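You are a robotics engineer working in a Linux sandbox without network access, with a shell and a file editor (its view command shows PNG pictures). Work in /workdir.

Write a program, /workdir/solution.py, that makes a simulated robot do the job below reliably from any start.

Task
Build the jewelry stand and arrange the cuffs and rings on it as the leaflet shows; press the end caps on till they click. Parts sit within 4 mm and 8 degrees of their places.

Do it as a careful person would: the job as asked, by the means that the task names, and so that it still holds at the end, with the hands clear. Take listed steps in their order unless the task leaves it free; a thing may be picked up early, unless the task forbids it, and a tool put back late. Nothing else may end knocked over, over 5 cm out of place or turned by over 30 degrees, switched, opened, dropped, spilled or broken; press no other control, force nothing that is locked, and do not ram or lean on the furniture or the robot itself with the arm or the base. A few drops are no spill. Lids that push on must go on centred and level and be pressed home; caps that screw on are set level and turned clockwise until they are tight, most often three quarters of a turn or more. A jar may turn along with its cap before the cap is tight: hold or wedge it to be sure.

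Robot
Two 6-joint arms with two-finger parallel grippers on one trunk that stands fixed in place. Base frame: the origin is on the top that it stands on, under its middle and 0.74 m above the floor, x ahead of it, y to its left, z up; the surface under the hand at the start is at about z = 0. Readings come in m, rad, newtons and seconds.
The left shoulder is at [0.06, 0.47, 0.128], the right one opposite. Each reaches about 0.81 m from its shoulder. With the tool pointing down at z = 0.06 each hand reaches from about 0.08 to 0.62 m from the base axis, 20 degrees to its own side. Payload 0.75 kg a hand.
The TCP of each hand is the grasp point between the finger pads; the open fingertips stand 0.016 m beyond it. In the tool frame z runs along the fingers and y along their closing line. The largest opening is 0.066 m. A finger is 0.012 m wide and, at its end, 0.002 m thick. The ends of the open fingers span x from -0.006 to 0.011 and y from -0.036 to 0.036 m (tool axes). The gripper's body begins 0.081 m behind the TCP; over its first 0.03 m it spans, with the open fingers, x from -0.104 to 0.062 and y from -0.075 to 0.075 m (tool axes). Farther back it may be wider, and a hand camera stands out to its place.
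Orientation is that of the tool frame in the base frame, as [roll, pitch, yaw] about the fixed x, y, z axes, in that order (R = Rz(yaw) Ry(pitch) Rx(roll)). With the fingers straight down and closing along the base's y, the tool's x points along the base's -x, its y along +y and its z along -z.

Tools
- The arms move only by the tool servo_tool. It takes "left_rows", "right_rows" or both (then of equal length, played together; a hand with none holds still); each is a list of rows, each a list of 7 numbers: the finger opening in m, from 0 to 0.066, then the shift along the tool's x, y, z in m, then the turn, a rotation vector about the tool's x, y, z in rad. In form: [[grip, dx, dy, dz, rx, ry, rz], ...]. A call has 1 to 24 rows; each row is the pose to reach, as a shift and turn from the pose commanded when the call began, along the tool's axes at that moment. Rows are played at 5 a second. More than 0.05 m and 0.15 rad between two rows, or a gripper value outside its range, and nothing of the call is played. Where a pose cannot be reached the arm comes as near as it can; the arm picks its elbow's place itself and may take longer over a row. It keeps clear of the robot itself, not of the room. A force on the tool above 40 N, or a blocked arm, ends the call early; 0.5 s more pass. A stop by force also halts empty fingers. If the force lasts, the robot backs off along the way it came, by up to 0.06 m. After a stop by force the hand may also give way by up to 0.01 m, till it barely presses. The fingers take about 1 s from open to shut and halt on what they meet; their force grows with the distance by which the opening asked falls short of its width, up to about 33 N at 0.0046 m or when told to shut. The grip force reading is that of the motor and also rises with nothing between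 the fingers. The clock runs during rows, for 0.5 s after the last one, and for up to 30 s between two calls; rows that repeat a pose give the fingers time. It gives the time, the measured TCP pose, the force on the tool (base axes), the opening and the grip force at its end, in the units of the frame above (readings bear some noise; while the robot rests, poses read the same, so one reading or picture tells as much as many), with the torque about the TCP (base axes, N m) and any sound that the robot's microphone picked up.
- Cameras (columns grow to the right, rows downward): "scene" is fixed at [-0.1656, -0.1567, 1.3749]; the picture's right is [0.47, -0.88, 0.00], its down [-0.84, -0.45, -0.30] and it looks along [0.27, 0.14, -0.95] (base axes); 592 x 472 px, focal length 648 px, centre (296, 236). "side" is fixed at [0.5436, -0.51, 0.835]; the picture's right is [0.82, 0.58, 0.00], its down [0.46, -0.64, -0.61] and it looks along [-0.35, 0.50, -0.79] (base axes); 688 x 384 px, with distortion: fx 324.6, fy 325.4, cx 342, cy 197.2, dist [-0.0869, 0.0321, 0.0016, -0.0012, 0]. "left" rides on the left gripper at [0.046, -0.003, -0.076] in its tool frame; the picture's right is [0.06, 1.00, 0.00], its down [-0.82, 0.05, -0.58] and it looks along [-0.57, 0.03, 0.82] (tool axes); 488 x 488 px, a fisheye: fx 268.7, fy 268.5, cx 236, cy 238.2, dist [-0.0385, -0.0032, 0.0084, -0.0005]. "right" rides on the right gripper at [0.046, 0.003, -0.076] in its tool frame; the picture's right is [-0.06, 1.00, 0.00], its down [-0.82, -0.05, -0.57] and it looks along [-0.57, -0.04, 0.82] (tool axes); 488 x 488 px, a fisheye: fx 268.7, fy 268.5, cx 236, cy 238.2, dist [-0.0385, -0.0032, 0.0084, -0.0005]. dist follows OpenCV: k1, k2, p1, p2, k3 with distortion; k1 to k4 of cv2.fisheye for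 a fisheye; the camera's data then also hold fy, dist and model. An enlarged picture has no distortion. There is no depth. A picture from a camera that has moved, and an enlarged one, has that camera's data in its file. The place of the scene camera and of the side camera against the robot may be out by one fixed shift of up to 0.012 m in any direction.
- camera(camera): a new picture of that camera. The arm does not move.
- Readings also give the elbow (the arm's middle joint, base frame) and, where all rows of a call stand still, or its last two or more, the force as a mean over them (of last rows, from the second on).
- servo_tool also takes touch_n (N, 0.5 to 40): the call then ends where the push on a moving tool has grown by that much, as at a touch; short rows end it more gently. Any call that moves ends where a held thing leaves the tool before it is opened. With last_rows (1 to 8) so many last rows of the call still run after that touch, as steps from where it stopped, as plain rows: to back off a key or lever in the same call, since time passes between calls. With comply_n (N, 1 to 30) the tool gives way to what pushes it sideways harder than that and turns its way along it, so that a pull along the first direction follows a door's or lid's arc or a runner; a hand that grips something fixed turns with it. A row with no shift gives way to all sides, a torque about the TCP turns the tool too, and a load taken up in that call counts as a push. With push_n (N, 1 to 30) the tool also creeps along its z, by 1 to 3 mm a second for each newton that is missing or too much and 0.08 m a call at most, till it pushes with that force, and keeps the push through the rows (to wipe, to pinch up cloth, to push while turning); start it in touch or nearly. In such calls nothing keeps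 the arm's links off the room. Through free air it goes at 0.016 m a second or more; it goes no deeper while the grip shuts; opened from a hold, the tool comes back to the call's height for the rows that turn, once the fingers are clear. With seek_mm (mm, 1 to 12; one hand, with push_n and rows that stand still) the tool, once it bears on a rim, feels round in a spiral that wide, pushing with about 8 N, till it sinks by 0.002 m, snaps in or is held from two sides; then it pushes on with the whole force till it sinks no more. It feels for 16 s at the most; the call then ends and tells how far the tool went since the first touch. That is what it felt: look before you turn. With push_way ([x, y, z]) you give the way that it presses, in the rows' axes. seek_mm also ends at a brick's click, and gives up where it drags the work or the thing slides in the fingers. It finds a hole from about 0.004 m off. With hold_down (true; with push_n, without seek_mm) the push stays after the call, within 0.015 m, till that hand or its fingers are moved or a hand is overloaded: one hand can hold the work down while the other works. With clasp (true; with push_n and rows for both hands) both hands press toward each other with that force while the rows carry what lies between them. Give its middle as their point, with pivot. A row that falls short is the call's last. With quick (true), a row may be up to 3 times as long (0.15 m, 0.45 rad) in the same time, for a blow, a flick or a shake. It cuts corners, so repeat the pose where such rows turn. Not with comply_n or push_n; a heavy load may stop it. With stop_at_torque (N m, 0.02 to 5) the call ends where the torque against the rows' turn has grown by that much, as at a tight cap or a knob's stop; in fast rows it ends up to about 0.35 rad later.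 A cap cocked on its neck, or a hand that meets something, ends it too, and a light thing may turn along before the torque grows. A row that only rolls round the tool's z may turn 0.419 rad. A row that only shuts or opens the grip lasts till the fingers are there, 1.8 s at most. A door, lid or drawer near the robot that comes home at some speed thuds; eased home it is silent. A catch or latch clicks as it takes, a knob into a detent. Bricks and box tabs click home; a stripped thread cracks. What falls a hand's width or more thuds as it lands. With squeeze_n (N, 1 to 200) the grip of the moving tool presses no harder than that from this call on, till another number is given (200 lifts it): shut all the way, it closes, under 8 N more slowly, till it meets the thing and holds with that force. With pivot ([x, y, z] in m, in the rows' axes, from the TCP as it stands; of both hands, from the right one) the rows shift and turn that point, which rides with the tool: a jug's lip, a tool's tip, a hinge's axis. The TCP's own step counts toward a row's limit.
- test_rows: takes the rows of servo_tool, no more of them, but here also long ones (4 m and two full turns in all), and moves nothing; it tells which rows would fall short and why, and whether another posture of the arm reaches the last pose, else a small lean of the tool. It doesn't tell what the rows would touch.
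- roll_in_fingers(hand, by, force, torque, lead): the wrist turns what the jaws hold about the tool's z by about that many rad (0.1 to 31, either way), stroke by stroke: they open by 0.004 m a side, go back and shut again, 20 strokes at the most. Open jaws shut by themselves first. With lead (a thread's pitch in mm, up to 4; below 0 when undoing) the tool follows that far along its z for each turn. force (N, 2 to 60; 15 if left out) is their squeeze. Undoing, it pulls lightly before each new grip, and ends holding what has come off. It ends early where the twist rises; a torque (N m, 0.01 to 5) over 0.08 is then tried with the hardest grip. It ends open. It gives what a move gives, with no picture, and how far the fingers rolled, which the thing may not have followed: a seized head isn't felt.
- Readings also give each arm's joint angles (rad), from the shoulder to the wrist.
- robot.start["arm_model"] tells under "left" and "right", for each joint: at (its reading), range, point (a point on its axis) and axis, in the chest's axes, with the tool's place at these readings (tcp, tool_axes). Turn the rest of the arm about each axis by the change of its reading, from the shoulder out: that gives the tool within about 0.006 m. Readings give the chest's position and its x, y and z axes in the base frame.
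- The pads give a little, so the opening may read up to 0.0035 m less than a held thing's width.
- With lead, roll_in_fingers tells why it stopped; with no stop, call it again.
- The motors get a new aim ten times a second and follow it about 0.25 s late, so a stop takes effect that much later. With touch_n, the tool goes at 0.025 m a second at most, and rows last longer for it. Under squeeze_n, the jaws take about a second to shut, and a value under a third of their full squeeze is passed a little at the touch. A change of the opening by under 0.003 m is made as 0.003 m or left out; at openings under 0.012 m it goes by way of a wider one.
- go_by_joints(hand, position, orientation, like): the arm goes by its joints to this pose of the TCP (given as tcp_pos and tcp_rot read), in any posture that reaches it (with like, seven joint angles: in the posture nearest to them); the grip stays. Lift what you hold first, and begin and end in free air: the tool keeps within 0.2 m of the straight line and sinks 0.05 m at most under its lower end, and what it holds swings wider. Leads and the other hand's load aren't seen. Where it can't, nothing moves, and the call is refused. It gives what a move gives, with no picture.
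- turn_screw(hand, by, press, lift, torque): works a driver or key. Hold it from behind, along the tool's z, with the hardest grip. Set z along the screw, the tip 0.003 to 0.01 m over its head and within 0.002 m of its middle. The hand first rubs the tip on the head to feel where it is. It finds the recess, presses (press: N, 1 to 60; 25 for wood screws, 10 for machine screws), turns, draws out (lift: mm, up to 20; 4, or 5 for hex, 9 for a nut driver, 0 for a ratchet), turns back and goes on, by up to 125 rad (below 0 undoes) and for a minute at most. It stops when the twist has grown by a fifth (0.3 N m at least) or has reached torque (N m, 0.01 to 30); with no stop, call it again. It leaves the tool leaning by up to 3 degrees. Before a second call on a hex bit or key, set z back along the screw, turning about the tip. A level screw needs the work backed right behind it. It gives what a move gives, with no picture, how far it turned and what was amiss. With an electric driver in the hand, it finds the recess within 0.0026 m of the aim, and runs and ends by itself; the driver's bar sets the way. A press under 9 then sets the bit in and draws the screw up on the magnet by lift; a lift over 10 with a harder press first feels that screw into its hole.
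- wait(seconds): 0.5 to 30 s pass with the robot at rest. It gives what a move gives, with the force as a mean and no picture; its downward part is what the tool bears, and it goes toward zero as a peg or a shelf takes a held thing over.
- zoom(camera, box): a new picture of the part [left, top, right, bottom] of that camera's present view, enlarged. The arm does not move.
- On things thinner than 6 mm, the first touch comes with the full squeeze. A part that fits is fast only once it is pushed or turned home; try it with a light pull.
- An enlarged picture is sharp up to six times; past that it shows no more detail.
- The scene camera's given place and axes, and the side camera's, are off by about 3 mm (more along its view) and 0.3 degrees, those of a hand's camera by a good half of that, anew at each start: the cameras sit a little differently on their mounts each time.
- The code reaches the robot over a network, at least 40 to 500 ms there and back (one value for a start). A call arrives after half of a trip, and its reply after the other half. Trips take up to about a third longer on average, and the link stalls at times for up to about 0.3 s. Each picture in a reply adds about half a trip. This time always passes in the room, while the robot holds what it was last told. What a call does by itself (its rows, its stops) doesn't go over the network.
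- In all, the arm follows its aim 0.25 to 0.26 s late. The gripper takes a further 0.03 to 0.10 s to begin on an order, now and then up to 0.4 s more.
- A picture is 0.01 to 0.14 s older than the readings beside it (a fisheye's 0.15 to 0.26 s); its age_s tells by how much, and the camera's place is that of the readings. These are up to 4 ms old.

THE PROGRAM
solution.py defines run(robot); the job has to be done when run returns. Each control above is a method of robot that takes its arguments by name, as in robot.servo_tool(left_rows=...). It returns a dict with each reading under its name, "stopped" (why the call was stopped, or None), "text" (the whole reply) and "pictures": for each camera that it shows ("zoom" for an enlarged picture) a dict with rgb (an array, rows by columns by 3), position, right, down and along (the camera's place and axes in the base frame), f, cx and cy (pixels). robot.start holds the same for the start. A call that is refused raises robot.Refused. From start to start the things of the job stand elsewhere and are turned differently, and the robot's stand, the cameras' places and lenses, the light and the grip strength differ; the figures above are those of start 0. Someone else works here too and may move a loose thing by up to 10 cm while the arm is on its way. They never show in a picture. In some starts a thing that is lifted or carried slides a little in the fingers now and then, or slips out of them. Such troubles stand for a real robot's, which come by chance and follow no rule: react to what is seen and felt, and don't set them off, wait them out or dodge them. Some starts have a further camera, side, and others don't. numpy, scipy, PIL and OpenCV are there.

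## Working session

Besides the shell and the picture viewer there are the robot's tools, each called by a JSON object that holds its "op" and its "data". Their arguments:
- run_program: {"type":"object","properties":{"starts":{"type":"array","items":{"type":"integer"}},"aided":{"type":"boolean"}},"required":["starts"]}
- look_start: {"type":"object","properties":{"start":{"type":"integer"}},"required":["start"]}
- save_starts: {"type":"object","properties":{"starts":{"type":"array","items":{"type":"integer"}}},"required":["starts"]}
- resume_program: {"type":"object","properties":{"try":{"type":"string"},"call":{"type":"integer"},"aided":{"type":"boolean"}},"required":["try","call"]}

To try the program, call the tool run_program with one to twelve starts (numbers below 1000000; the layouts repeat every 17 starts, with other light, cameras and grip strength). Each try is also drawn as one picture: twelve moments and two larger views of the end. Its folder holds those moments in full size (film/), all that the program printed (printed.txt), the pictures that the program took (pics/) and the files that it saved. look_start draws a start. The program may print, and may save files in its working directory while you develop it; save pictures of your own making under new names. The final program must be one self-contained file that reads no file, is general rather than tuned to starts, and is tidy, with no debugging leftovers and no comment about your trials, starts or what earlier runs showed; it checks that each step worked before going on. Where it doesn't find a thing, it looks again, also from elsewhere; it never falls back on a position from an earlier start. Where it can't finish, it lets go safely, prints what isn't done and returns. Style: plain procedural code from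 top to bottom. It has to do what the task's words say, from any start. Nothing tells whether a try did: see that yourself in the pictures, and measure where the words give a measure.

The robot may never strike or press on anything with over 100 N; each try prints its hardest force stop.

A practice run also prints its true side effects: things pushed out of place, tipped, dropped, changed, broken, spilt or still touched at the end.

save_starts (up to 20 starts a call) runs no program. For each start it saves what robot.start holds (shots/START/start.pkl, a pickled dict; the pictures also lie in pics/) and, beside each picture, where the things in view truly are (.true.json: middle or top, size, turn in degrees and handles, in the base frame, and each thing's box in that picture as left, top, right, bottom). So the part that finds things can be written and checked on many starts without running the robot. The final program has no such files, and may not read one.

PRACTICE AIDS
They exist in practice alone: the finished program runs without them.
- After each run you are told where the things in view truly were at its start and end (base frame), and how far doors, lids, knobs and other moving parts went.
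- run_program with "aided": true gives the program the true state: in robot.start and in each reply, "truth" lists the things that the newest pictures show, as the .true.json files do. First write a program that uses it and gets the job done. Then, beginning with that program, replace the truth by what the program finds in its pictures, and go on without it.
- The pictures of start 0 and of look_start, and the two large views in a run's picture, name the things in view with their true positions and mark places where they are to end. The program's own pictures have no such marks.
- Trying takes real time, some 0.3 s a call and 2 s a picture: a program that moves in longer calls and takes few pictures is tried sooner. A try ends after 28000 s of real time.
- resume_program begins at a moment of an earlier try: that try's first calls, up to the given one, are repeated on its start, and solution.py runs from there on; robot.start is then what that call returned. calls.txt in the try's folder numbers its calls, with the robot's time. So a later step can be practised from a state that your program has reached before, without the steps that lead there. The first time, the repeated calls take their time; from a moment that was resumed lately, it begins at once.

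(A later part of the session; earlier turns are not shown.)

```bash
cd /workdir; cat src/d_arm.py src/e_plan.py
```

```text
# --------------------------------------------------------------------------------------- the arms

class Setback(Exception):
    """A step went wrong in a way that calls for a new look and a new try."""


SHOULDERS = dict(left=at(60, 470, 128), right=at(60, -470, 128))
TRUNK = [solid(0, 0, 15, (50, 15)), solid(-40, 0, 300, (28, 300), rot(1, -8 * DEG)),
         solid(60, 470, 60, (105, 60)), solid(60, -470, 60, (105, 60))]
READING_SIGNS = dict(left=np.array([-1, 1, 1, -1, 1, -1]), right=np.ones(6))
UPPER_ARM, FOREARM, HAND = np.array([0.05955, 0, 0.3]), 0.3, 0.1997
LOWEST, HIGHEST = np.array([-3.0, -1.7, 0.42, -3.0, 0.14, -3.0]), np.array([3.0, 1.19, 3.05, 3.0, 2.17, 3.0])
WIDE_OPEN = 66 * MM

# How a joint trails its command: by a sag and, against its way, by a band of friction. Both are
# given at no load (rad) and for each N m. STILL is the least change that a reading shows for sure.
SAG = np.array([(0, -2.5, 0, 0, 2, 0), (0, -2.1, -3.2, -8, -8, 0)]) * 1e-3
BAND = np.array([(5.5, 4, 9, 2, 4, 5), (0, 1.1, 0, 0, 0, 0)]) * 1e-3
STILL = np.array([0.7, 0.7, 0.9, 2, 1.5, 3]) * 1e-3
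STIFFNESS = np.array([43, 265, 227, 10, 37, 10])

# What parts the true tool from the one that is read: the shoulder's pose, the joints' zeros, their
# give under load, and a rest that holds only near one posture.
USUAL_LOAD = np.array([0, 6, 3.5, 0, 0, 0])
REST = spread(0.9, 0.2)
ERRORS = np.diag(np.r_[np.array([9, 9, 3, 5, 5, 8, 15, 15, 40, 45, 45, 45, 0.1, 2, 15, 20, 20, 10]) ** 2 * 1e-6,
                       np.diag(REST)])

# The hand in the tool's frame: the finger on the +y side when shut, and the body.
FINGER_SLICES = [lattice((back, front, 3 + (z < -5)), (inner, outer, 2), (z, z, 1))
                 for z, back, front, inner, outer in (
                     (15.35, -1.5, 8.2, 0, 2.3), (11, -3, 9, 0.4, 4.3), (5, -5.1, 10.2, 1, 7.2),
                     (-3, -7.9, 11.8, 1.8, 10.9), (-13, -11.4, 13.7, 2.8, 15.6), (-25, -15.5, 16.1, 4, 21.3),
                     (-40, -20.2, 19.6, 5.5, 26.2), (-60, -25, 26, 7.5, 27), (-75, -21, 21, 7.5, 30))]
FINGER = np.concatenate(FINGER_SLICES[:-1])
FINGER_EDGES = [[(-2.2, 0.2, 13.45), (-19.8, 5.1, -35.3)], [(-0.1, 0, 15.35), (6.7, 0, 15.35)],
                [(8.5, 2.9, 13.85), (14.35, 15.15, -14.85)]]
BODY = np.r_[lattice((-22, 22, 3), (-75, 75, 9), (-111, -78, 2)), lattice((35, 62, 2), (-14, 14, 3), (-100, -66, 2)),
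             lattice((-104, -45, 4), (-24, 24, 3), (-150, -81, 3)), lattice((-32, 32, 2), (-35, 35, 3), (-200, -130, 3))]
BALL = np.r_[np.eye(3), -np.eye(3)]
TIPS, TIP_CORNER = np.array([(3.3, 0, 15.35), (7.4, 0, 15.35)]) * MM


def chain(q):
    """The joints' axes, a point on each, and the tool's pose, in the shoulder's frame."""
    R, axes = np.eye(3), []
    for joint, axis in enumerate((2, 1, 1, 2, 1, 2)):
        R = R @ rot(axis, q[..., joint])
        axes.append(R[..., axis])
        if joint == 1:
            elbow = R @ UPPER_ARM
    wrist = elbow + FOREARM * axes[3]
    points = np.stack([0 * elbow, 0 * elbow, elbow, wrist, wrist, wrist], -2)
    return np.stack(axes, -2), points, pose(wrist + HAND * axes[5], R)


def arm_angles(outward, upward):
    """Shoulder and elbow angles that put the wrist at this place; NaN where it is out of reach."""
    length, offset = norm(UPPER_ARM), np.arctan2(UPPER_ARM[0], UPPER_ARM[2])
    cosine = (outward ** 2 + upward ** 2 - length ** 2 - FOREARM ** 2) / (2 * length * FOREARM)
    bend = np.arccos(np.where(np.abs(cosine) < 1, cosine, np.nan))
    lean = np.arctan2(outward, upward) - np.arctan2(FOREARM * np.sin(bend), length + FOREARM * np.cos(bend))
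    return lean - offset, bend + offset


def inverse(T):
    """Joint angles for a tool pose in the shoulder's frame."""
    wrist = T[..., :3, 3] - HAND * T[..., :3, 2]
    waist = np.arctan2(wrist[..., 1], wrist[..., 0])
    shoulder, elbow = arm_angles(np.hypot(wrist[..., 0], wrist[..., 1]), wrist[..., 2])
    R = np.swapaxes(rot(2, waist) @ rot(1, shoulder + elbow), -1, -2) @ T[..., :3, :3]
    return np.stack([waist, shoulder, elbow, np.arctan2(R[..., 1, 2], R[..., 0, 2]),
                     np.arccos(np.clip(R[..., 2, 2], -1, 1)), np.arctan2(R[..., 2, 1], -R[..., 2, 0])], -1)


def loads(q):
    """The torques of the arm's own weight."""
    axes, points, T = chain(q)
    elbow, wrist = points[..., 2, :], points[..., 3, :]
    masses = (0.8, elbow / 2, 2), (0.7, (elbow + wrist) / 2, 3), (0.8, wrist + T[..., :3, :3] @ [-0.01, 0, 0.08], 6)
    return sum(dot(axes, np.cross(centre[..., None, :] - points, -9.81 * mass * Z)) * (np.arange(6) < joints)
               for mass, centre, joints in masses)


def true_tool(arm, q=None, errors=None):
    """Where the tool truly is at a reading of the joints."""
    q, e = arm["q"] if q is None else q, arm["errors"] if errors is None else errors
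    q = q + e[..., 6:12] + e[..., 12:18] * (loads(q) - USUAL_LOAD)
    return moved(moved(arm["shoulder"], e[..., :6]) @ chain(q)[2], e[..., 18:])


def joints_for(arm, T):
    """The reading of the joints at which the tool truly is at T."""
    e = arm["errors"]
    q = inverse(inv(moved(arm["shoulder"], e[:6])) @ moved(T, -e[18:])) - e[6:12]
    return q - e[12:18] * (loads(q) - USUAL_LOAD)


def fingers(opening):
    finger = FINGER + Y * opening / 2
    return finger, finger * [1, -1, 1]


def links(arm, q):
    """Points round the top of the upper arm and the forearm."""
    q = q + arm["errors"][6:12]
    points = chain(q)[1]
    line = points[..., 2:3, :] + np.linspace(0, 1, 5)[:, None] * (points[..., 3:4, :] - points[..., 2:3, :])
    corner = rot(2, q[..., 0]) @ rot(1, q[..., 1]) @ (UPPER_ARM * Z)
    around = np.concatenate([corner[..., None, :], line], -2)[..., None, :] + 42 * MM * BALL
    return apply(moved(arm["shoulder"], arm["errors"][:6]), around.reshape(q.shape[:-1] + (6 * len(BALL), 3)))


def note(arm, reply):
    """Keeps the readings of a reply."""
    hand = arm["hand"]
    T = pose(reply[hand + "_tcp_pos"], Rotation.from_euler("xyz", reply[hand + "_tcp_rot"]).as_matrix())
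    arm.update(q=inverse(inv(SHOULDERS[hand]) @ T), opening=reply[hand + "_opening"],
               force=norm(reply[hand + "_contact_force"]))
    arm["clicked"] = arm.get("clicked") or any(sound in reply["text"] for sound in ("snap", "click"))
    return reply


def go_by_joints(arm, q):
    """Moves freely to a command of the joints; after it, the commanded pose is known for sure."""
    T = SHOULDERS[arm["hand"]] @ chain(q)[2]
    note(arm, arm["robot"].go_by_joints(hand=arm["hand"], position=T[:3, 3].tolist(),
                                        orientation=Rotation.from_matrix(T[:3, :3]).as_euler("xyz").tolist(),
                                        like=np.insert(q * READING_SIGNS[arm["hand"]], 2, 0).tolist()))
    arm.update(command=q, adrift=False)


def in_rows(corners, shift, turn):
    """Joint angles along a path of corners, so close that the tool keeps to these steps."""
    rows = []
    for a, b in zip(corners[:-1], corners[1:]):
        T = chain(np.linspace(a, b, 5))[2]
        turns = Rotation.from_matrix(T[1:, :3, :3] @ np.swapaxes(T[:-1, :3, :3], 1, 2)).magnitude()
        count = 4 * max(norm(np.diff(T[:, :3, 3], axis=0), axis=1).max() / shift, turns.max() / turn)
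        rows += list(np.linspace(a, b, int(count) + 2)[1:])
    return np.array(rows)


def play(arm, commands):
    """Sends joint commands as rows."""
    commands = in_rows([arm["command"], *commands], 46 * MM, 0.14)
    for batch in np.array_split(commands, 1 + (len(commands) - 1) // 24):
        steps = inv(chain(arm["command"])[2]) @ chain(batch)[2]
        rows = np.c_[np.full(len(batch), arm["grip"]), steps[:, :3, 3], Rotation.from_matrix(steps[:, :3, :3]).as_rotvec()]
        reply = note(arm, arm["robot"].servo_tool(**{arm["hand"] + "_rows": rows.tolist()}))
        arm["command"] = batch[-1]
        if reply["stopped"]:
            arm.update(command=arm["q"], adrift=True)
            raise Setback(f"the {arm['hand']} arm was stopped: {reply['stopped']}")


def set_grip(arm, opening):
    arm["grip"] = float(np.clip(opening, 0, WIDE_OPEN))
    play(arm, [arm["command"]] * 2)


def at_rest(arm, q):
    """The command that holds the joints at q, in the middle of their bands of friction."""
    return q + SAG[0] + SAG[1] * loads(q) + arm["sag"]


def friction(arm, q):
    return (BAND[0] + BAND[1] * np.abs(loads(q))) * arm["band"]


def drive(arm, path, learn=True):
    """Runs through readings of the joints, one a row, and leads each joint by its sag and friction."""
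    if not ((path > LOWEST - 0.03) & (path < HIGHEST + 0.03)).all():
        raise Setback("a pose is out of reach")
    ways = np.clip((path - np.r_[[arm["q"]] * 3, path][:-3]) / STILL, -1, 1)
    leading = at_rest(arm, path) + ways * friction(arm, path)
    play(arm, [*leading, leading[-1], at_rest(arm, path[-1])])
    miss = path[-1] - arm["q"]
    if learn and np.abs(miss).max() > 0.03:
        arm["adrift"] = True
    elif learn:
        arm["sag"] = arm["sag"] + 0.35 * miss
        arm["band"] = np.clip(arm["band"] + 0.2 * miss * ways[-1] / friction(arm, path[-1]), 0.4, 2.5)


def glide(arm, T, learn=True):
    """Moves the tool in a straight line, and eases off at the end."""
    now = true_tool(arm)
    step = step_to(now, T)
    count = int(max(norm(step[:3]) / (9 * MM), norm(step[3:]) / 0.05)) + 1
    path = joints_for(arm, moved(now, np.sin(np.linspace(0, np.pi / 2, count + 1))[1:, None] * step))
    drive(arm, arm["q"] + (path - arm["q"] + np.pi) % (2 * np.pi) - np.pi, learn)


def align(arm, T, focus, across, upward):
    """Brings the tool to T, till a point that rides with it is within these distances of its place."""
    for _ in range(7):
        miss = apply(true_tool(arm), focus) - apply(T, focus)
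        if norm(miss[:2]) < across and abs(miss[2]) < upward and norm(step_to(true_tool(arm), T)[3:]) < DEG:
            break
        glide(arm, T)
        if arm["force"] > 13 and norm(step_to(true_tool(arm), T)[:3]) > 3 * MM:
            raise Setback(f"the {arm['hand']} hand has met something")


# --------------------------------------------------------------------------------------- planning

HOVER, MARGIN = 22 * MM, 9 * MM


def obstacles_of(cell, but=None):
    return cell["fixed"] + [obstacle for part in cell["parts"] if part is not but and part["pose"] is not None
                            for obstacle in hull(part)]


def gaps(arm, q, T, opening, obstacles, load=np.zeros((0, 3))):
    """Least distances of postures from each obstacle; they count for less the farther from the tips."""
    hand = np.concatenate([*fingers(opening), BODY, load])
    points = np.concatenate([apply(T, hand), links(arm, q)], -2)
    scales = np.r_[1 + np.maximum(TIPS[2] - hand[:, 2], 0) / (70 * MM), np.full(points.shape[-2] - len(hand), 4)]
    squares, result = dot(points, points), []
    for obstacle in obstacles:
        centre, distances = obstacle[0][:3, 3], np.full(points.shape[:-1], np.inf)
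        near = squares - 2 * points @ centre + centre @ centre < (norm(obstacle[1]) + 50 * MM) ** 2
        distances[near] = distance(obstacle, points[near])
        result.append((distances / scales).min(-1))
    return np.stack(result, -1)


def strain(q):
    """Cost of a posture: it grows near the joints' limits and as the arm stretches."""
    room = np.nan_to_num(np.minimum(q - LOWEST, HIGHEST - q))
    cost = ((np.array([0.1, 0.1, 0.3, 0.1, 0.2, 0.15]) / np.maximum(room, 1e-6)) ** 2).sum(-1) + 0.1 * q[..., 3] ** 2
    return np.where(room.min(-1) > 0.08, cost, np.inf)


def lifted(q, height, pull=0.0):
    """The posture q with the tool at least at this height over the table, and drawn in by pull."""
    _, points, T = chain(q)
    upward = points[3, 2] + max(0, height - T[2, 3] - SHOULDERS["left"][2, 3])
    outward = min(norm(points[3, :2]) - pull, np.sqrt(max(0.58, norm(points[3])) ** 2 - upward ** 2))
    shoulder, elbow = arm_angles(outward, upward)
    return np.r_[q[0], shoulder, elbow, q[3], np.clip(q[4] + q[1] + q[2] - shoulder - elbow, 0.25, 2.1), q[5]]


def travel(arm, goal):
    """Goes to a posture by the shortest route that keeps well clear of everything."""
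    if arm["adrift"]:
        arm["sag"] = np.zeros(6)
        go_by_joints(arm, at_rest(arm, arm["q"]))
    part = arm["held"]
    load = apply(part["in hand"], part["shape"]["skin"]) if part else np.zeros((0, 3))
    obstacles, routes = [solid(0, 0, 0, (900, 900, 50))] + obstacles_of(arm["cell"], part), []
    usual = [[(height, 0), (height, pull), (height, 0)]
             for height in (0.0, 0.12, 0.16, 0.2, 0.25, 0.32) for pull in (0, 0.07, 0.16)]
    for count, (first, middle, last) in enumerate([*usual, *RANDOM.uniform((0, -0.12), (0.32, 0.1), (250, 3, 2))]):
        a, b = lifted(arm["q"], *first), lifted(goal, *last)
        corners = np.array([arm["q"], a, lifted((a + b) / 2, *middle), b, goal])
        if ((corners > LOWEST - 0.03) & (corners < HIGHEST + 0.03)).all():
            path = np.r_[corners[:1], in_rows(corners, 26 * MM, 0.11)]
            gap = gaps(arm, path, true_tool(arm, path), arm["opening"], obstacles, load)
            if (gap >= np.minimum(gap[0], 0.5 * MM) - 1e-6)[:, 1:].all():
                routes.append((len(path) + (np.maximum(24 * MM - gap, 0) ** 2).sum() / (7 * MM) ** 2, path))
        if count >= len(usual) and len(routes) > 5:
            break
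    if not routes:
        raise Setback("no free route")
    path = min(routes, key=lambda route: route[0])[1]
    end = len(path) - 1
    times = np.unique(np.clip(np.r_[0.3, np.arange(0.8, end - 1), end - 0.9, end - 0.4, end - 0.1, end], 0.1, end))
    drive(arm, np.stack([np.interp(times, np.arange(end + 1), joint) for joint in path.T], 1))


def parking(arm):
    return inverse(pose((0.22, 0, 0.2), DOWN))


def park(arm):
    if np.abs(arm["q"] - parking(arm)).max() > 0.1:
        travel(arm, parking(arm))


def make_way(arm):
    for other in arm["cell"]["arms"]:
        if other is not arm:
            park(other)


def grasps_of(kind):
    """The ways to hold a kind of part: the tool's poses in the part's frame, the widths, and the costs."""
    grasps = []
    for axis, width, height, depths in kind["holds"]:
        for rank, depth in enumerate(depths):
            for pitch in np.arange(-180, 180, 10) * DEG:
                for half in HALF_TURN:
                    R = rot(2, np.pi / 2 * (axis == "x")) @ rot(1, pitch) @ DOWN @ half
                    grasps.append((pose(Z * height * MM - R @ (TIPS - Z * depth * MM), R), width * MM, 0.8 * rank))
    return [np.array(column) for column in zip(*grasps)]


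def clearing_height(part, T, tools):
    """How far tools must rise till their tips are above the part at T."""
    top = apply(T, part["shape"]["points"])[:, 2].max()
    return top + 5 * MM - (tools[..., 2, :3] @ TIPS + tools[..., 2, 3]) + 5 * MM * np.abs(tools[..., 2, 0])


def grasp_costs(arm, part, T, entry, wanted=True):
    """For each wanted grasp of the part at T: the cost of coming down to it, and the best tool pose."""
    poses, widths, _ = part["grasps"]
    tools = T @ pose(R=part["same"]) @ poses[:, None]
    tilts = np.arccos(np.clip(-tools[..., 2, 2], -1, 1))
    index = np.nonzero(np.reshape(wanted, (-1, 1)) & (tilts < 63 * DEG) & (np.abs(tools[..., 2, 1]) < 0.65))
    costs = np.full(tilts.shape, np.inf)
    if len(index[0]):
        heights = np.maximum(clearing_height(part, T, tools[index]), entry + 4 * MM) + HOVER
        stops = raised(tools[index][:, None], heights[:, None] * [0, 0.15, 0.4, 1])
        q = joints_for(arm, stops.reshape(-1, 4, 4)).reshape(-1, 4, 6)
        cost = (strain(q[:, 0]) + strain(q[:, 3])) / 2 + (tilts[index] / (40 * DEG)) ** 2 + 9 * tools[index][:, 2, 1] ** 2
        cost[np.abs(q[:, 0] - q[:, 3]).max(1) > 1] = np.inf
        obstacles = obstacles_of(arm["cell"], part) + hull(part, T)
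        for width in np.unique(widths):
            rows = np.flatnonzero((cost < 12) & (widths[index[0]] == width))
            for batch in np.array_split(rows, 1 + len(rows) // 200):
                gap = gaps(arm, q[batch], stops[batch], min(width + MARGIN, WIDE_OPEN), obstacles).min(1)
                cost[batch] += np.where(gap > 0.5 * MM, (1.6 * MM / gap) ** 2, np.inf).sum(-1)
        costs[index] = np.where(cost < 12, cost, np.inf)
    return costs.min(1), tools[np.arange(len(tools)), costs.argmin(1)]


def best_move(arm, part, taking, target):
    """The cheapest way for an arm to bring a part to a target, given the costs of taking it."""
    putting = grasp_costs(arm, part, target["pose"], target["entry"], np.isfinite(taking[0]))
    costs = taking[0] + putting[0] + part["grasps"][2]
    best = costs.argmin()
    return dict(cost=costs[best], arm=arm, part=part, target=target, take=taking[1][best], put=putting[1][best],
                width=part["grasps"][1][best])


def move_as_held(arm, targets):
    """The cheapest way to bring the held part to one of some targets, as it now sits in the fingers."""
    part = arm["held"]
    held = dict(part, grasps=(inv(part["in hand"])[None], np.array([arm["opening"]]), np.zeros(1)))
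    moves = [best_move(arm, held, (np.zeros(1), np.zeros((1, 4, 4))), target) for target in targets]
    return dict(min(moves, key=lambda move: move["cost"]), part=part)


def free_spots(cell, part):
    """Level places with room for the part, those that both arms reach best first."""
    spots = apply(cell["base"], lattice((130, 300, 18), (-250, 250, 51), (0, 0, 1)))
    spots[:, 2] = ground_height(spots) + 8 * MM
    walls = [(T, size * [1, 1, 20]) for T, size in GROUND] + obstacles_of(cell, part)[len(GROUND) + 1:]
    room = np.min([np.abs(distance(wall, spots)) for wall in walls], 0) - part["shape"]["radius"]
    costs = norm((spots - cell["base"][:3, 3] - [0.2, 0, 0])[:, :2], axis=1) + 4 * np.maximum(35 * MM - room, 0)
    chosen = []
    for spot in spots[np.argsort(costs)]:
        if len(chosen) < 3 and spot[2] < 20 * MM and all(norm(spot - other) > 60 * MM for other in chosen):
            chosen.append(spot)
    return chosen


def resting_places(cell, part):
    """Targets on the table where the part can be put down, in all the ways that it can lie."""
    for spot in free_spots(cell, part):
        for R, turn, _ in sorted(part["lies"], key=lambda lie: -lie[0][2, 2]):
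            for heading in np.arange(0, turn, 45) * DEG:
                T = set_down(part["shape"], pose(spot, rot(2, heading) @ R), ground_height(spot))
                yield dict(pose=T, entry=0.0, parents=[], seat=False)


def takings_of(cell, parts):
    """For each part and each arm, the costs of all the ways to take the part."""
    return [(arm, part, grasp_costs(arm, part, part["pose"], 0)) for part in parts for arm in cell["arms"]]


def plan(cell, parts, seat):
    """The next move toward a seat: straight there if that is easy, else to a place where it gets easier."""
    takings = takings_of(cell, parts)
    best = min((best_move(*taking, seat) for taking in takings), key=lambda move: move["cost"])
    if best["cost"] > 10:
        _, part, _ = min(takings, key=lambda taking: taking[2][0].min())
        takings = [taking for taking in takings if taking[1] is part]
        puttings = [(arm, part, grasp_costs(arm, part, seat["pose"], seat["entry"])) for arm in cell["arms"]]
        for target in resting_places(cell, part):
            move = min((best_move(*taking, target) for taking in takings), key=lambda move: move["cost"])
            if move["cost"] + 5 < best["cost"]:
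                onward = min(best_move(*putting, target)["cost"] for putting in puttings)
                move["cost"] += 2 + min(onward, 40 - 10 * nearest_alike(part, target["pose"], seat["pose"])[2, 2])
                best = min(best, move, key=lambda move: move["cost"])
            if best["cost"] < 13:
                break
    return best if np.isfinite(best["cost"]) else clearing_move(cell, part)


def clearing_move(cell, part):
    """A move that takes a close neighbour of a part away to a free spot, if there is one."""
    def gap_to(other):
        return min(distance(obstacle, apply(part["pose"], part["shape"]["skin"])).min() for obstacle in hull(other))

    others = [other for other in cell["parts"] if other is not part and other["pose"] is not None and not other["seat"]]
    for other in sorted((other for other in others if gap_to(other) < 50 * MM), key=gap_to):
        takings = takings_of(cell, [other])
        for target in resting_places(cell, other):
            move = min((best_move(*taking, target) for taking in takings), key=lambda move: move["cost"])
            if np.isfinite(move["cost"]):
                return move
    return None


def vantages(arm, point, ahead, aside=0.05):
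    """Postures that have a point this far ahead of the hand and in its camera's sight, all round the tool's axis."""
    outward = np.arctan2(*(point - arm["shoulder"][:3, 3])[1::-1])
    R = rot(2, outward) @ rot(1, -np.array([5, 20, 35])[:, None] * DEG) @ ROUND[::2] @ DOWN
    T = pose(point - R @ [-aside, 0, ahead], R).reshape(-1, 4, 4)
    q = joints_for(arm, T)
    q, T = q[strain(q) < 2], T[strain(q) < 2]
    q = q[gaps(arm, q, T, WIDE_OPEN, obstacles_of(arm["cell"])).min(1) > 20 * MM]
    return q[np.argsort(q[:, 5])]
```

```bash
cd /workdir; cat src/f_look.py; cat src/z_debug.py
```

```text
# ---------------------------------------------------------------------------------------- looking

def keep_to_work_area(cell, view):
    """Leaves out what a view shows beyond the free part of the table, and the arms."""
    pixels = np.indices(view["free"][::8, ::8].shape).transpose(1, 2, 0)[..., ::-1] * 8 + 4
    places = onto_level(view, pixels, 15 * MM)
    x, y, _ = np.moveaxis(apply(inv(cell["base"]), places), -1, 0)
    inside = (x > -0.06) & (places[..., 0] < 0.23) & (np.abs(y) < 0.58) & (np.hypot(x, y) > 0.05)
    inside &= np.hypot(x - 0.06, np.abs(y) - 0.47) > 0.125
    inside &= unhidden(places.reshape(-1, 3), view["T"][:3, 3], SCREENS[-1:]).reshape(inside.shape)
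    rows, columns = view["free"].shape
    view["free"] &= np.kron(inside, np.ones((8, 8), bool))[:rows, :columns]
    if view["fisheye"] is None:
        for arm in cell["arms"]:
            cover(view, view["free"], links(arm, arm["q"]))
            cover(view, view["free"], apply(true_tool(arm), np.r_[BODY, FINGER]))


def place_robot(cell, base):
    """Notes where the robot stands, and with that all the obstacles that stay where they are."""
    cell["base"] = base
    for arm in cell["arms"]:
        arm["shoulder"] = base @ SHOULDERS[arm["hand"]]
    cell["fixed"] = [solid(0, 0, -100, (900, 900, 100)), *GROUND, (LEAFLET, np.array([12, 215, 175]) * MM), *WALLS]
    cell["fixed"] += [(base @ T, size) for T, size in TRUNK]


def locate_plate(cell):
    """Finds the plate in the scene camera's picture; that gives the places of camera and robot."""
    picture = cell["robot"].camera(camera="scene")["pictures"]["scene"]
    view = make_view(picture, camera_pose(picture))
    maps, points = edge_maps(np.sqrt(view["rgb"] + 10)), FIXTURE["points"][::3]
    trials = []
    for yaw in (0, -4, 4, -8, 8):
        shifts = lattice((230, 470, 81), (-150, 150, 101), (0, 0, 1))
        T = at(350, 0, 0, yaw)
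        bins, _ = edge_bins(view, apply(T, points), FIXTURE["along"][::3] @ T[:3, :3].T)
        pixels = project(view, points @ T[:3, :3].T + shifts[:, None])
        scores = sum(sample(maps[k], pixels[:, bins == k]).sum(1) for k in np.unique(bins))
        trials.append(fit(view, FIXTURE, pose(shifts[scores.argmax()], T[:3, :3]), spread((5, 5, 9), (0.4, 0.4, 2))))
    best = max(trials, key=lambda trial: trial["support"])
    if best["support"] < 0.3:
        raise Setback("the plate isn't in sight")
    T = best["pose"]
    cell["scene"] = inv(T) @ view["T"]
    place_robot(cell, inv(pose(T[:3, 3] * [1, 1, 0], rot(2, np.arctan2(T[1, 0], T[0, 0])))))


def scene_view(cell):
    """A sharp view of the work area from the scene camera."""
    robot = cell["robot"]
    whole = robot.camera(camera="scene")["pictures"]["scene"]
    view = make_view(whole, cell["scene"])
    keep_to_work_area(cell, view)
    box = np.array(cv2.boundingRect(view["free"]), float)
    size = np.array(view["free"].shape[::-1]) * 0.75 * MM / pixel_size(view, np.zeros(3))
    counts = np.ceil((box[2:] - size) / (0.92 * size)).astype(int) + 1
    zooms = []
    for left in np.linspace(box[0], box[0] + box[2] - size[0], counts[0]):
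        for top in np.linspace(box[1], box[1] + box[3] - size[1], counts[1]):
            if view["free"][int(top):int(top + size[1]), int(left):int(left + size[0])].mean() > 0.03:
                corners = [left, top, left + size[0], top + size[1]]
                zooms.append(robot.zoom(camera="scene", box=[float(c) for c in corners])["pictures"]["zoom"])
    view = stitch(whole, zooms, cell["scene"])
    result = fit(view, FIXTURE, np.eye(4), spread((1.5, 1.5, 4), 0.3), blockers_of(cell["parts"]))
    if result["support"] > 0.3:
        cell["scene"] = view["T"] = inv(result["pose"]) @ view["T"]
    keep_to_work_area(cell, view)
    return view


def forget(part):
    part.update(pose=None, seat=None)


def rule_out(part):
    """Forgets a part's pose, and notes that a find at this place came to nothing."""
    part["ruled out"].append(part["pose"][:3, 3])
    forget(part)


def survey(cell, least=0.27):
    """Parks the arms, checks each loose part in the scene camera's picture, and looks for the others."""
    for arm in cell["arms"]:
        park(arm)
    view, parts = scene_view(cell), cell["parts"]
    for part in [part for part in parts if part["pose"] is not None and not part["seat"]]:
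        result = refit(view, part, part["pose"], LYING, blockers_of(parts, part))
        if result["support"] + result["weakest"] < 0.7 and result["length"] > 2 * part["shape"]["radius"]:
            forget(part)
    search(view, parts, least)
    cell["surveyed"] = True


def finger_edges(opening):
    return lines([[(x, side * (y + opening / 2 / MM), z) for x, y, z in path]
                  for path in FINGER_EDGES for side in (1, -1)], 2)


def hand_picture(arm):
    note(arm, arm["robot"].wait(seconds=0.5))
    return arm["robot"].camera(camera=arm["hand"])["pictures"][arm["hand"]]


def cover_hand(view, tool, opening):
    """Leaves out what the fingers and the gripper's body hide from the hand's camera."""
    for near, far in zip(FINGER_SLICES[:-1], FINGER_SLICES[1:]):
        for side in (1, -1):
            cover(view, view["free"], apply(tool, (np.r_[near, far] + Y * opening / 2) * [1, side, 1]), 5)
    for y in range(-75, 75, 10):
        cover(view, view["free"], apply(tool, lattice((-22, 24, 2), (y, y + 10, 2), (-81, -69, 2))), 5)


def calibrate_mount(arm):
    """Finds the camera's true place on the hand from the fingers in its picture."""
    covariance = spread(1.7, 0.25)
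    for opening in (WIDE_OPEN, 40 * MM, 18 * MM):
        set_grip(arm, opening)
        picture = hand_picture(arm)
        arm.setdefault("mount", inv(SHOULDERS[arm["hand"]] @ chain(arm["q"])[2]) @ camera_pose(picture))
        result = fit(make_view(picture, arm["mount"]), finger_edges(arm["opening"]), np.eye(4), covariance)
        if result["support"] > 0.5:
            arm["mount"], covariance = inv(result["pose"]) @ arm["mount"], result["covariance"] + spread(0.3, 0.03)
    arm["grip"] = WIDE_OPEN


def landmarks(view, centre, parts, blockers):
    """The visible edges of the fixture and of some parts, as one shape with its origin at centre."""
    eye = view["T"][:3, 3]
    edges = [outline(FIXTURE, np.eye(4), eye, blockers)]
    edges += [outline(part["shape"], part["pose"], eye, [other for other in blockers if other[1] is not part["pose"]])
              for part in parts if in_view(view, part["pose"][None, :3, 3])[0]]
    points, along, _ = (np.concatenate(column) for column in zip(*edges))
    near = norm(points - eye, axis=1) < 0.45
    return dict(points=points[near] - centre, along=along[near])


def look(arm, but=None):
    """Takes a picture with the hand's camera, and learns from the landmarks in it where the hand truly is."""
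    held, parts, picture = arm["held"], arm["cell"]["parts"], hand_picture(arm)
    keep = np.r_[np.ones(18), np.full(6, np.exp(-norm(arm["q"] - arm["last look"]) / 0.5))]
    errors = arm["errors"] * keep
    doubt = arm["doubt"] * np.outer(keep, keep) + ERRORS * (1 - keep ** 2) + 0.03 * ERRORS * (keep < 1)
    tool = true_tool(arm, errors=errors)
    H = np.array([step_to(tool, T) for T in true_tool(arm, errors=errors + 1e-5 * np.eye(24))]).T / 1e-5
    view = make_view(picture, tool @ arm["mount"])
    cover_hand(view, tool, arm["opening"])
    blockers = blockers_of(parts) + ([(held["shape"], tool @ held["in hand"])] if held else [])
    marks = landmarks(view, tool[:3, 3], [p for p in parts if p["pose"] is not None and p is not but], blockers)
    prior = H @ doubt @ H.T
    tries = 4 if np.trace(prior[3:, 3:]) > DEG ** 2 else 1
    result = max((fit(view, marks, pose(tool[:3, 3]), prior) for _ in range(tries)), key=lambda r: r["support"])
    view["located"] = result["support"] > 0.4 and result["length"] > 0.1
    if view["located"]:
        seen = pose(tool[:3, 3]) @ inv(result["pose"]) @ tool
        gain = doubt @ H.T @ inv(prior)
        errors = errors + gain @ step_to(tool, seen)
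        errors[18:] += step_to(true_tool(arm, errors=errors), seen)
        doubt = doubt - gain @ (prior - result["covariance"]) @ gain.T
        tool = seen
    arm.update({"errors": errors, "doubt": (doubt + doubt.T) / 2, "last look": arm["q"]})
    return dict(view, T=tool @ arm["mount"], tool=tool, doubt=carried(H @ doubt @ H.T, -tool[:3, 3]))


def look_along(arm, point, ray, ahead, aside):
    """Looks at a point with a line of sight as near to a ray as the arm allows; None if it can't."""
    postures = vantages(arm, point, ahead, aside)
    if not len(postures):
        return None
    rays = unit(point - (true_tool(arm, postures) @ arm["mount"])[:, :3, 3])
    arm["grip"] = WIDE_OPEN
    travel(arm, postures[(rays @ ray - 0.02 * strain(postures)).argmax()])
    return look(arm)


def close_up(arm, view, point):
    """An enlarged part, round a point, of the view that the hand's camera has now."""
    middle = np.clip(project(view, point), 80, np.array(view["free"].shape[::-1]) - 80)
    reply = arm["robot"].zoom(camera=arm["hand"], box=np.r_[middle - 80, middle + 80].tolist())
    near = dict(make_view(reply["pictures"]["zoom"], view["T"]), doubt=view["doubt"])
    slopes = (np.indices(near["free"].shape).transpose(1, 2, 0)[..., ::-1] - near["centre"]) / near["f"]
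    points = apply(view["T"], np.dstack([slopes, np.ones(near["free"].shape)]))
    near["free"] &= in_view(view, points)
    return near


def calibrate(arm):
    """Looks at the plate from several sides, and at the arm's own side of the table."""
    calibrate_mount(arm)
    side = np.sign(SHOULDERS[arm["hand"]][1, 3])
    located = 0
    for x, y, share in ((-40, 60, 0.5), (-20, 20, 0.1), (-60, 0, 0.9), (-130, 260, 0.5), (-40, 100, 0.3), (0, 60, 0.7)):
        postures = vantages(arm, np.array([x, side * y, 20]) * MM, 0.19)
        if len(postures) and located < 4:
            travel(arm, postures[int(share * len(postures))])
            located += look(arm)["located"]
    park(arm)
    if located < 2:
        raise Setback(f"the {arm['hand']} hand's camera doesn't find the plate")


def hunt(cell, is_found):
    """Looks for missing parts with the hands' cameras, then less strictly from above, till is_found() says so."""
    for arm in cell["arms"]:
        side = np.sign(SHOULDERS[arm["hand"]][1, 3])
        for x, y in ((430, 330), (400, 140), (260, 300), (250, 80), (100, 220), (300, 480)):
            postures = vantages(arm, apply(cell["base"], np.array([x, side * y, 10]) * MM), 0.18)
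            if len(postures) and not is_found():
                arm["grip"] = WIDE_OPEN
                travel(arm, postures[strain(postures).argmin()])
                view = look(arm)
                keep_to_work_area(cell, view)
                search(view, cell["parts"], 0.33)
        park(arm)
    for least in (0.21, 0.15):
        if not is_found():
            survey(cell, least)


import time as _time, os as _os, pickle as _pickle, traceback as _tb
np.set_printoptions(precision=1,suppress=True,linewidth=220)
_S=dict(clock=0,truth=None,O=None,n=0,pic=0,ov=None,cell=None,f=None,t0=_time.time())
def _L(*a):
    _S['f'].write('%.0f '%_S['clock']+' '.join(str(x) for x in a)+'\n'); _S['f'].flush()
class _Spy:
    def __init__(s,r): s._r=r; s.Refused=r.Refused; s.start=r.start
    def __getattr__(s,n):
        f=getattr(s._r,n)
        def g(*a,**k):
            r=f(*a,**k); _S['clock']=r.get('clock',_S['clock']); _S['n']+=1; _S['r']=r
            if r.get('truth'): _S['truth']=r['truth']
            odd=[l for l in r['text'].split('\n') if l and not l.startswith(('clock','left_','right_','chest','left joints','right joints')) and n not in('camera','zoom')]
            if odd or r.get('stopped'): _L('   REPLY',_S['n'],r.get('stopped'),odd)
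            return r
        return g
def _things(t): return t['things'] if isinstance(t,dict) else t
def _err(part,T):
    if not _S['truth'] or _S['O'] is None or T is None: return ''
    c=apply(T,np.array([0,0,0.004*(part['kind']=='cuff')]))
    cand=[t for t in _things(_S['truth']) if part['kind'] in t['name'].replace('earring','').replace('ring cone','cone') and (part['kind'] not in('cuff','ring') or part['colour'] in t['name'])]
    if not cand: return 'no truth'
    t=min(cand,key=lambda t:norm(np.array(t['centre'])-_S['O']-c))
    return 'err%s tilt %.0f/%s'%((c-np.array(t['centre'])+_S['O'])*1e3,np.degrees(np.arccos(np.clip(T[2,2],-1,1))),t.get('tilt'))
def _p(T): return 'None' if T is None else '%s%s'%(T[:3,3]*1e3,Rotation.from_matrix(T[:3,:3]).as_euler('xyz',degrees=True).round())
def _wrap(name):
    def deco(w):
        f=globals()[name]; globals()[name]=lambda *a,**k:w(f,*a,**k)
    return deco
def _flush():
    if _S['ov'] is not None: cv2.imwrite('ov/%03d.jpg'%_S['ov'][2],_S['ov'][1][...,::-1],[cv2.IMWRITE_JPEG_QUALITY,88])
    _S['ov']=None
def _draw(view,shape,T,blockers,col):
    k=2 if view['fisheye'] is not None else 1
    if _S['ov'] is None or _S['ov'][0] is not view['rgb']:
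        _flush(); im=(255*(view['rgb']/255)**0.7).astype(np.uint8); im[view['free']==0]//=2
        _S['ov']=(view['rgb'],cv2.resize(im,None,fx=k,fy=k,interpolation=cv2.INTER_CUBIC),_S['n'])
    P=outline(shape,T,view['T'][:3,3],blockers)[0]
    for u in (project(view,P[in_view(view,P)])+0.5)*k-0.5 if len(P) else []:
        cv2.circle(_S['ov'][1],tuple(np.rint(u*16).astype(int).tolist()),10,col,-1,cv2.LINE_AA,4)
@_wrap('fit')
def _(f,view,shape,guess,cov,blockers=()):
    r=f(view,shape,guess,cov,blockers); _S['fit']=r; _S['fits']=_S.get('fits',[])[-9:]+[dict(r,_s=shape)]
    if view['fisheye'] is not None and not _S.get('searching'): _draw(view,shape,r['pose'],blockers,(0,255,0) if 'planes' in shape else (255,255,0))
    return r
@_wrap('search')
def _(f,view,parts,least):
    new=[p for p in parts if p['pose'] is None]; t=_time.process_time(); _S['searching']=1
    if view['fisheye'] is None and new: _pickle.dump(dict(rgb=view['rgb'].astype(np.uint8),T=view['T'],f=view['f'],centre=view['centre'],free=np.packbits(view['free']),known=[p['pose'] for p in parts],base=_S['cell']['base']),open('view%03d.pkl'%_S['n'],'wb'))
    f(view,parts,least); _S['searching']=0
    _L('search',_S['n'],'%.0fs'%(_time.process_time()-t))
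    for p in new: _L('   found',p['name'],_p(p['pose']),'m%.2f'%p.get('merit',0),_err(p,p['pose']))
    _draw(view,FIXTURE,np.eye(4),(),(255,255,0))
    for p in parts:
        if p['pose'] is not None: _draw(view,p['shape'],p['pose'],blockers_of(parts,p),(0,255,0))
    _flush()
@_wrap('set_up')
def _(f,robot):
    _S['cell']=f(robot); return _S['cell']
@_wrap('locate_plate')
def _(f,cell):
    f(cell); _L('plate',_p(inv(cell['base'])),_S['O'])
@_wrap('calibrate_mount')
def _(f,arm):
    f(arm); _L('mount',_p(arm['mount']),'%.2f'%_S['fit']['support'])
@_wrap('look')
def _(f,arm,but=None):
    v=f(arm,but); r=_S['fit']
    _pickle.dump(dict(png=cv2.imencode('.png',v['rgb'].astype(np.uint8))[1],free=np.packbits(v['free']),**{k:v[k] for k in('T','tool','f','centre','fisheye','doubt')},opening=arm['opening'],hand=arm['hand'],parts=[(p['name'],p['pose']) for p in arm['cell']['parts']],held=arm['held'] and (arm['held']['name'],arm['held']['in hand']),truth=_S['truth'],O=_S['O']),open('ov/%03d.pkl'%_S['n'],'wb'))
    _L('  look',_S['n'],arm['hand'][0],'sup %.2f len %.2f'%(r['support'],r['length']),'' if v['located'] else 'LOST','corr',step_to(pose(v['tool'][:3,3]),r['pose'])[3:]*1e3,(_S.get('pre',v['tool'])[:3,3]-v['tool'][:3,3])*1e3,'rest',arm['errors'][18:]*1e3); return v
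@_wrap('play')
def _(f,arm,c):
    r=f(arm,c)
    if 'shoulder' in arm: _S['pre']=true_tool(arm)
    return r
@_wrap('sight')
def _(f,arm,part):
    T=part['pose']; _S['fits']=[]; _S['g']=[]
    try: return f(arm,part)
    finally: _L('  sight',_S['n'],part['name'],' '.join('%.2f/%.2f'%(r['support'],r['weakest']) for r in _S['fits'] if r['length']<8*part['shape']['radius']*4 and 'planes' in r['_s']),'moved',step_to(T,part['pose'] if part['pose'] is not None else T)*np.r_[[1e3]*3,[57.3]*3],_p(part['pose']),_err(part,part['pose']))
@_wrap('is_reversed')
def _(f,view,part,blockers,margin):
    r=f(view,part,blockers,margin); _L('  flip',_S['n'],part['name'],'seated' if part['seat'] else 'side' if margin==1 else 'top','%.2f'%(_S['g'][-1]/_S['g'][-2]),r); return r
@_wrap('refit')
def _(f,*a):
    r=f(*a); _S['g']=_S.get('g',[])[-20:]+[(r['support']-.35)*r['length']+1e-9]; return r
@_wrap('aim')
def _(f,arm,target,near,view):
    part=arm['held']; T=f(arm,target,near,view); k=len(target['parents'])
    _L('  aim',' '.join('%.2f'%r['support'] for r in _S['fits'][len(_S['fits'])-k:]),'goal',step_to(target['pose'],T@part['in hand'])[:3]*1e3,_err(part,true_tool(arm)@part['in hand'])); return T
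@_wrap('sight_in_hand')
def _(f,arm,view,target):
    part=arm['held']; H=part['in hand']
    try: f(arm,view,target)
    finally: _L('  inhand',_S['n'],' '.join('%.2f'%r['support'] for r in _S['fits'][-5:]),'slid',step_to(H,part['in hand'])*np.r_[[1e3]*3,[57.3]*3],_err(part,true_tool(arm)@part['in hand']))
@_wrap('glide')
def _(f,arm,T,learn=True):
    f(arm,T,learn); e=step_to(T,true_tool(arm))*1e3; _L('      glide',_S['n'],'z%.1f'%(T[2,3]*1e3),'miss',e,'F',np.array(_S['r'][arm['hand']+'_contact_force']),*(['sag',arm['sag']*1e3,'band',arm['band']] if learn else [_err(arm['held'],true_tool(arm)@arm['held']['in hand']) if arm['held'] else '']))
@_wrap('travel')
def _(f,arm,q):
    t=_S['clock']; a=arm['adrift']; f(arm,q); _L('    travel',_S['n'],arm['hand'][0],'%.0fs'%(_S['clock']-t),'q',(q*57.3).round(),'miss',(arm['q']-q)*1e3,'resync' if a else '')
@_wrap('lower')
def _(f,arm,T,entry,*a):
    h=f(arm,T,entry,*a); p=arm['held']; _L('  lower',_S['n'],'%.1f of %.0f'%(h*1e3,entry*1e3),*([_p(true_tool(arm)@p['in hand']),_err(p,true_tool(arm)@p['in hand'])] if p else [])); return h
@_wrap('set_grip')
def _(f,arm,o):
    f(arm,o); _L('    grip %.1f -> %.1f'%(o*1e3,arm['opening']*1e3),_S['r'][arm['hand']+'_grip_force'])
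@_wrap('push_till_click')
def _(f,arm):
    g=globals()['play']; T=true_tool(arm); Q=[]
    def p(arm,c):
        g(arm,c); Q.append('%.0f:%s'%(arm['force'],(apply(true_tool(arm),TIP_CORNER)-apply(T,TIP_CORNER))*1e3))
    globals()['play']=p
    try: f(arm)
    finally: globals()['play']=g
    _L('  pressed',arm['clicked'],arm['hand'],'%.0f'%np.degrees(np.arccos(-T[2,2])),apply(T,TIP_CORNER)*1e3,*Q[::3],*Q[-2:])
@_wrap('press_home')
def _(f,cell,seat):
    _L('PRESS',_S['n']); f(cell,seat); _L('  after press',_p(seat['part']['pose']),_err(seat['part'],seat['part']['pose']))
@_wrap('measure')
def _(f,view,part,slack,blockers):
    r=f(view,part,slack,blockers); _S.setdefault('m',[]).append((part,r)); return r
@_wrap('inspect')
def _(f,cell):
    _S['m']=[]; _dump(cell); f(cell)
    for s in cell['seats']:
        p=s['part']; _L('  inspect',s['name'],is_done(s),' '.join('%.2f/%.2f/%.0f'%(r['support'],r['weakest'],r['length']/p['shape']['radius']) for q,r in _S['m'] if q is p),*([step_to(s['pose'],p['pose'])[:3]*1e3,_err(p,p['pose'])] if p['pose'] is not None else []))
def _ix(l,x): return None if x is None else [i for i,y in enumerate(l) if y is x][0]
def _dump(cell):
    _pickle.dump(dict(base=cell['base'],scene=cell['scene'],surveyed=cell['surveyed'],O=_S['O'],n=_S['n'],arms=[{k:v for k,v in a.items() if k not in('robot','cell','held')} for a in cell['arms']],
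        parts=[(p['pose'],_ix(cell['seats'],p['seat']),p['ruled out'],p['fallen']) for p in cell['parts']],seats=[(_ix(cell['parts'],s['part']),s['clicked'],s['tries']) for s in cell['seats']]),open('ov/state%04d.pkl'%_S['n'],'wb'))
def _load(cell,d):
    place_robot(cell,d['base']); cell.update(scene=d['scene'],surveyed=d['surveyed']); _S['O']=d['O']; _S['n']=d['n']
    for a,b in zip(cell['arms'],d['arms']): a.update(b)
    for p,(T,s,r,*x) in zip(cell['parts'],d['parts']): p.update({'fallen':any(x),'pose':T,'seat':None if s is None else cell['seats'][s],'ruled out':r})
    for s,(p,c,t) in zip(cell['seats'],d['seats']): s.update(part=None if p is None else cell['parts'][p],clicked=c,tries=max(t-1,0))
@_wrap('work_on')
def _(f,cell,seat):
    _dump(cell)
    if _STOP and _ix(cell['seats'],seat)>=_STOP: raise _Stop()
    f(cell,seat)
@_wrap('get_bearings')
def _(f,cell):
    if _STATE: _load(cell,_pickle.loads(__import__('base64').b64decode(_STATE)))
    else: f(cell)
class _Stop(Exception): pass
_STOP=0; _STATE=None
@_wrap('plan')
def _(f,cell,parts,seat):
    t=_time.process_time(); m=f(cell,parts,seat)
    if not m: return m
    _L('PLAN',_S['n'],m['part']['name'],m['arm']['hand'],'cost %.1f'%m['cost'],'direct' if m['target'] is seat else 'VIA '+_p(m['target']['pose']),'w%.0f'%(m['width']*1e3),'tilts %.0f %.0f'%tuple(np.degrees(np.arccos(-m[k][2,2])) for k in('take','put')),'%.1fs'%(_time.process_time()-t)); return m
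@_wrap('leave')
def _(f,arm,t):
    p=arm['held']; f(arm,t); _L('PUT',p['name'],'seated' if p['seat'] else 'loose' if t['seat'] else 'aside',_p(p['pose']))
_init=Setback.__init__
def _sb(s,*a): _L('SETBACK',_S['n'],*a); _init(s,*a)
Setback.__init__=_sb
_real_run=run
def run(robot):
    _os.makedirs('ov',exist_ok=True); _S['f']=open('log.txt','w'); t=robot.start.get('truth')
    if t:
        _S['truth']=t; c=[x['centre'] for x in _things(t) if x['name']=='ring cone' and abs(x['centre'][2]-0.047)<0.002]
        for x,y in [(x,y) for x in (.375,.325) for y in (.06,.01,-.04)]:
            if any(abs(k[0]-x-.075)<.003 and min(abs(k[1]-y+.18),abs(k[1]-y+.235))<.002 for k in c): _S['O']=np.array([x,y,0])
    try: _real_run(_Spy(robot))
    except _Stop: pass
    except Exception as e: open('crash.txt','w').write(_tb.format_exc()); _L('CRASH',repr(e)); print('CRASH',repr(e))
    finally: _flush(); _L('END calls',_S['n'],'cpu %.0f real %.0f'%(_time.process_time(),_time.time()-_S['t0']))
_TEST=''
@_wrap('aim')
def _(f,arm,target,near,view):
    T=f(arm,target,near,view)
    return pose((0,0.006,0))@T if 'shift' in _TEST and target.get('name')=='black cuff' and not _S.get('shifted') else T
@_wrap('straighten')
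def _(f,cell,part,seat):
    _S['shifted']=1; _L('PLAN',_S['n'],'a','STR','-',part['name'],_p(part['pose'])); f(cell,part,seat)
@_wrap('hand_picture')
def _(f,arm):
    _S['whole']=f(arm); return _S['whole']
@_wrap('close_up')
def _(f,arm,view,point):
    n=_S['n']; v=f(arm,view,point); _pickle.dump(dict(zoom=_S['r']['pictures']['zoom']),open('ov/z%03d.pkl'%n,'wb')); return v
@_wrap('measure_roll')
def _(f,cell,part,c):
    f(cell,part,c); _L('  roll',part['name'],'%+.0f'%(step_to(nearest_alike(part,part['seat']['pose'],part['pose']),part['pose'])[4]/DEG),_err(part,part['pose']))
@_wrap('aim')
def _(f,arm,target,near,view):
    T=f(arm,target,near,view); p=arm['held']
    if 'roll' in _TEST and target.get('name')=='teal cuff' and not _S.get('shifted') and true_tool(arm)[2,3]-T[2,3]<0.012:
        return rolled(T@p['in hand'],14*DEG)@inv(p['in hand'])
    return T
@_wrap('let_go')
def _(f,arm):
    p=arm['held']; f(arm)
    if 'roll' in _TEST and p['name']=='teal cuff' and p['seat'] and not _S.get('shifted'): p['pose']=rolled(p['pose'],-14*DEG)
```

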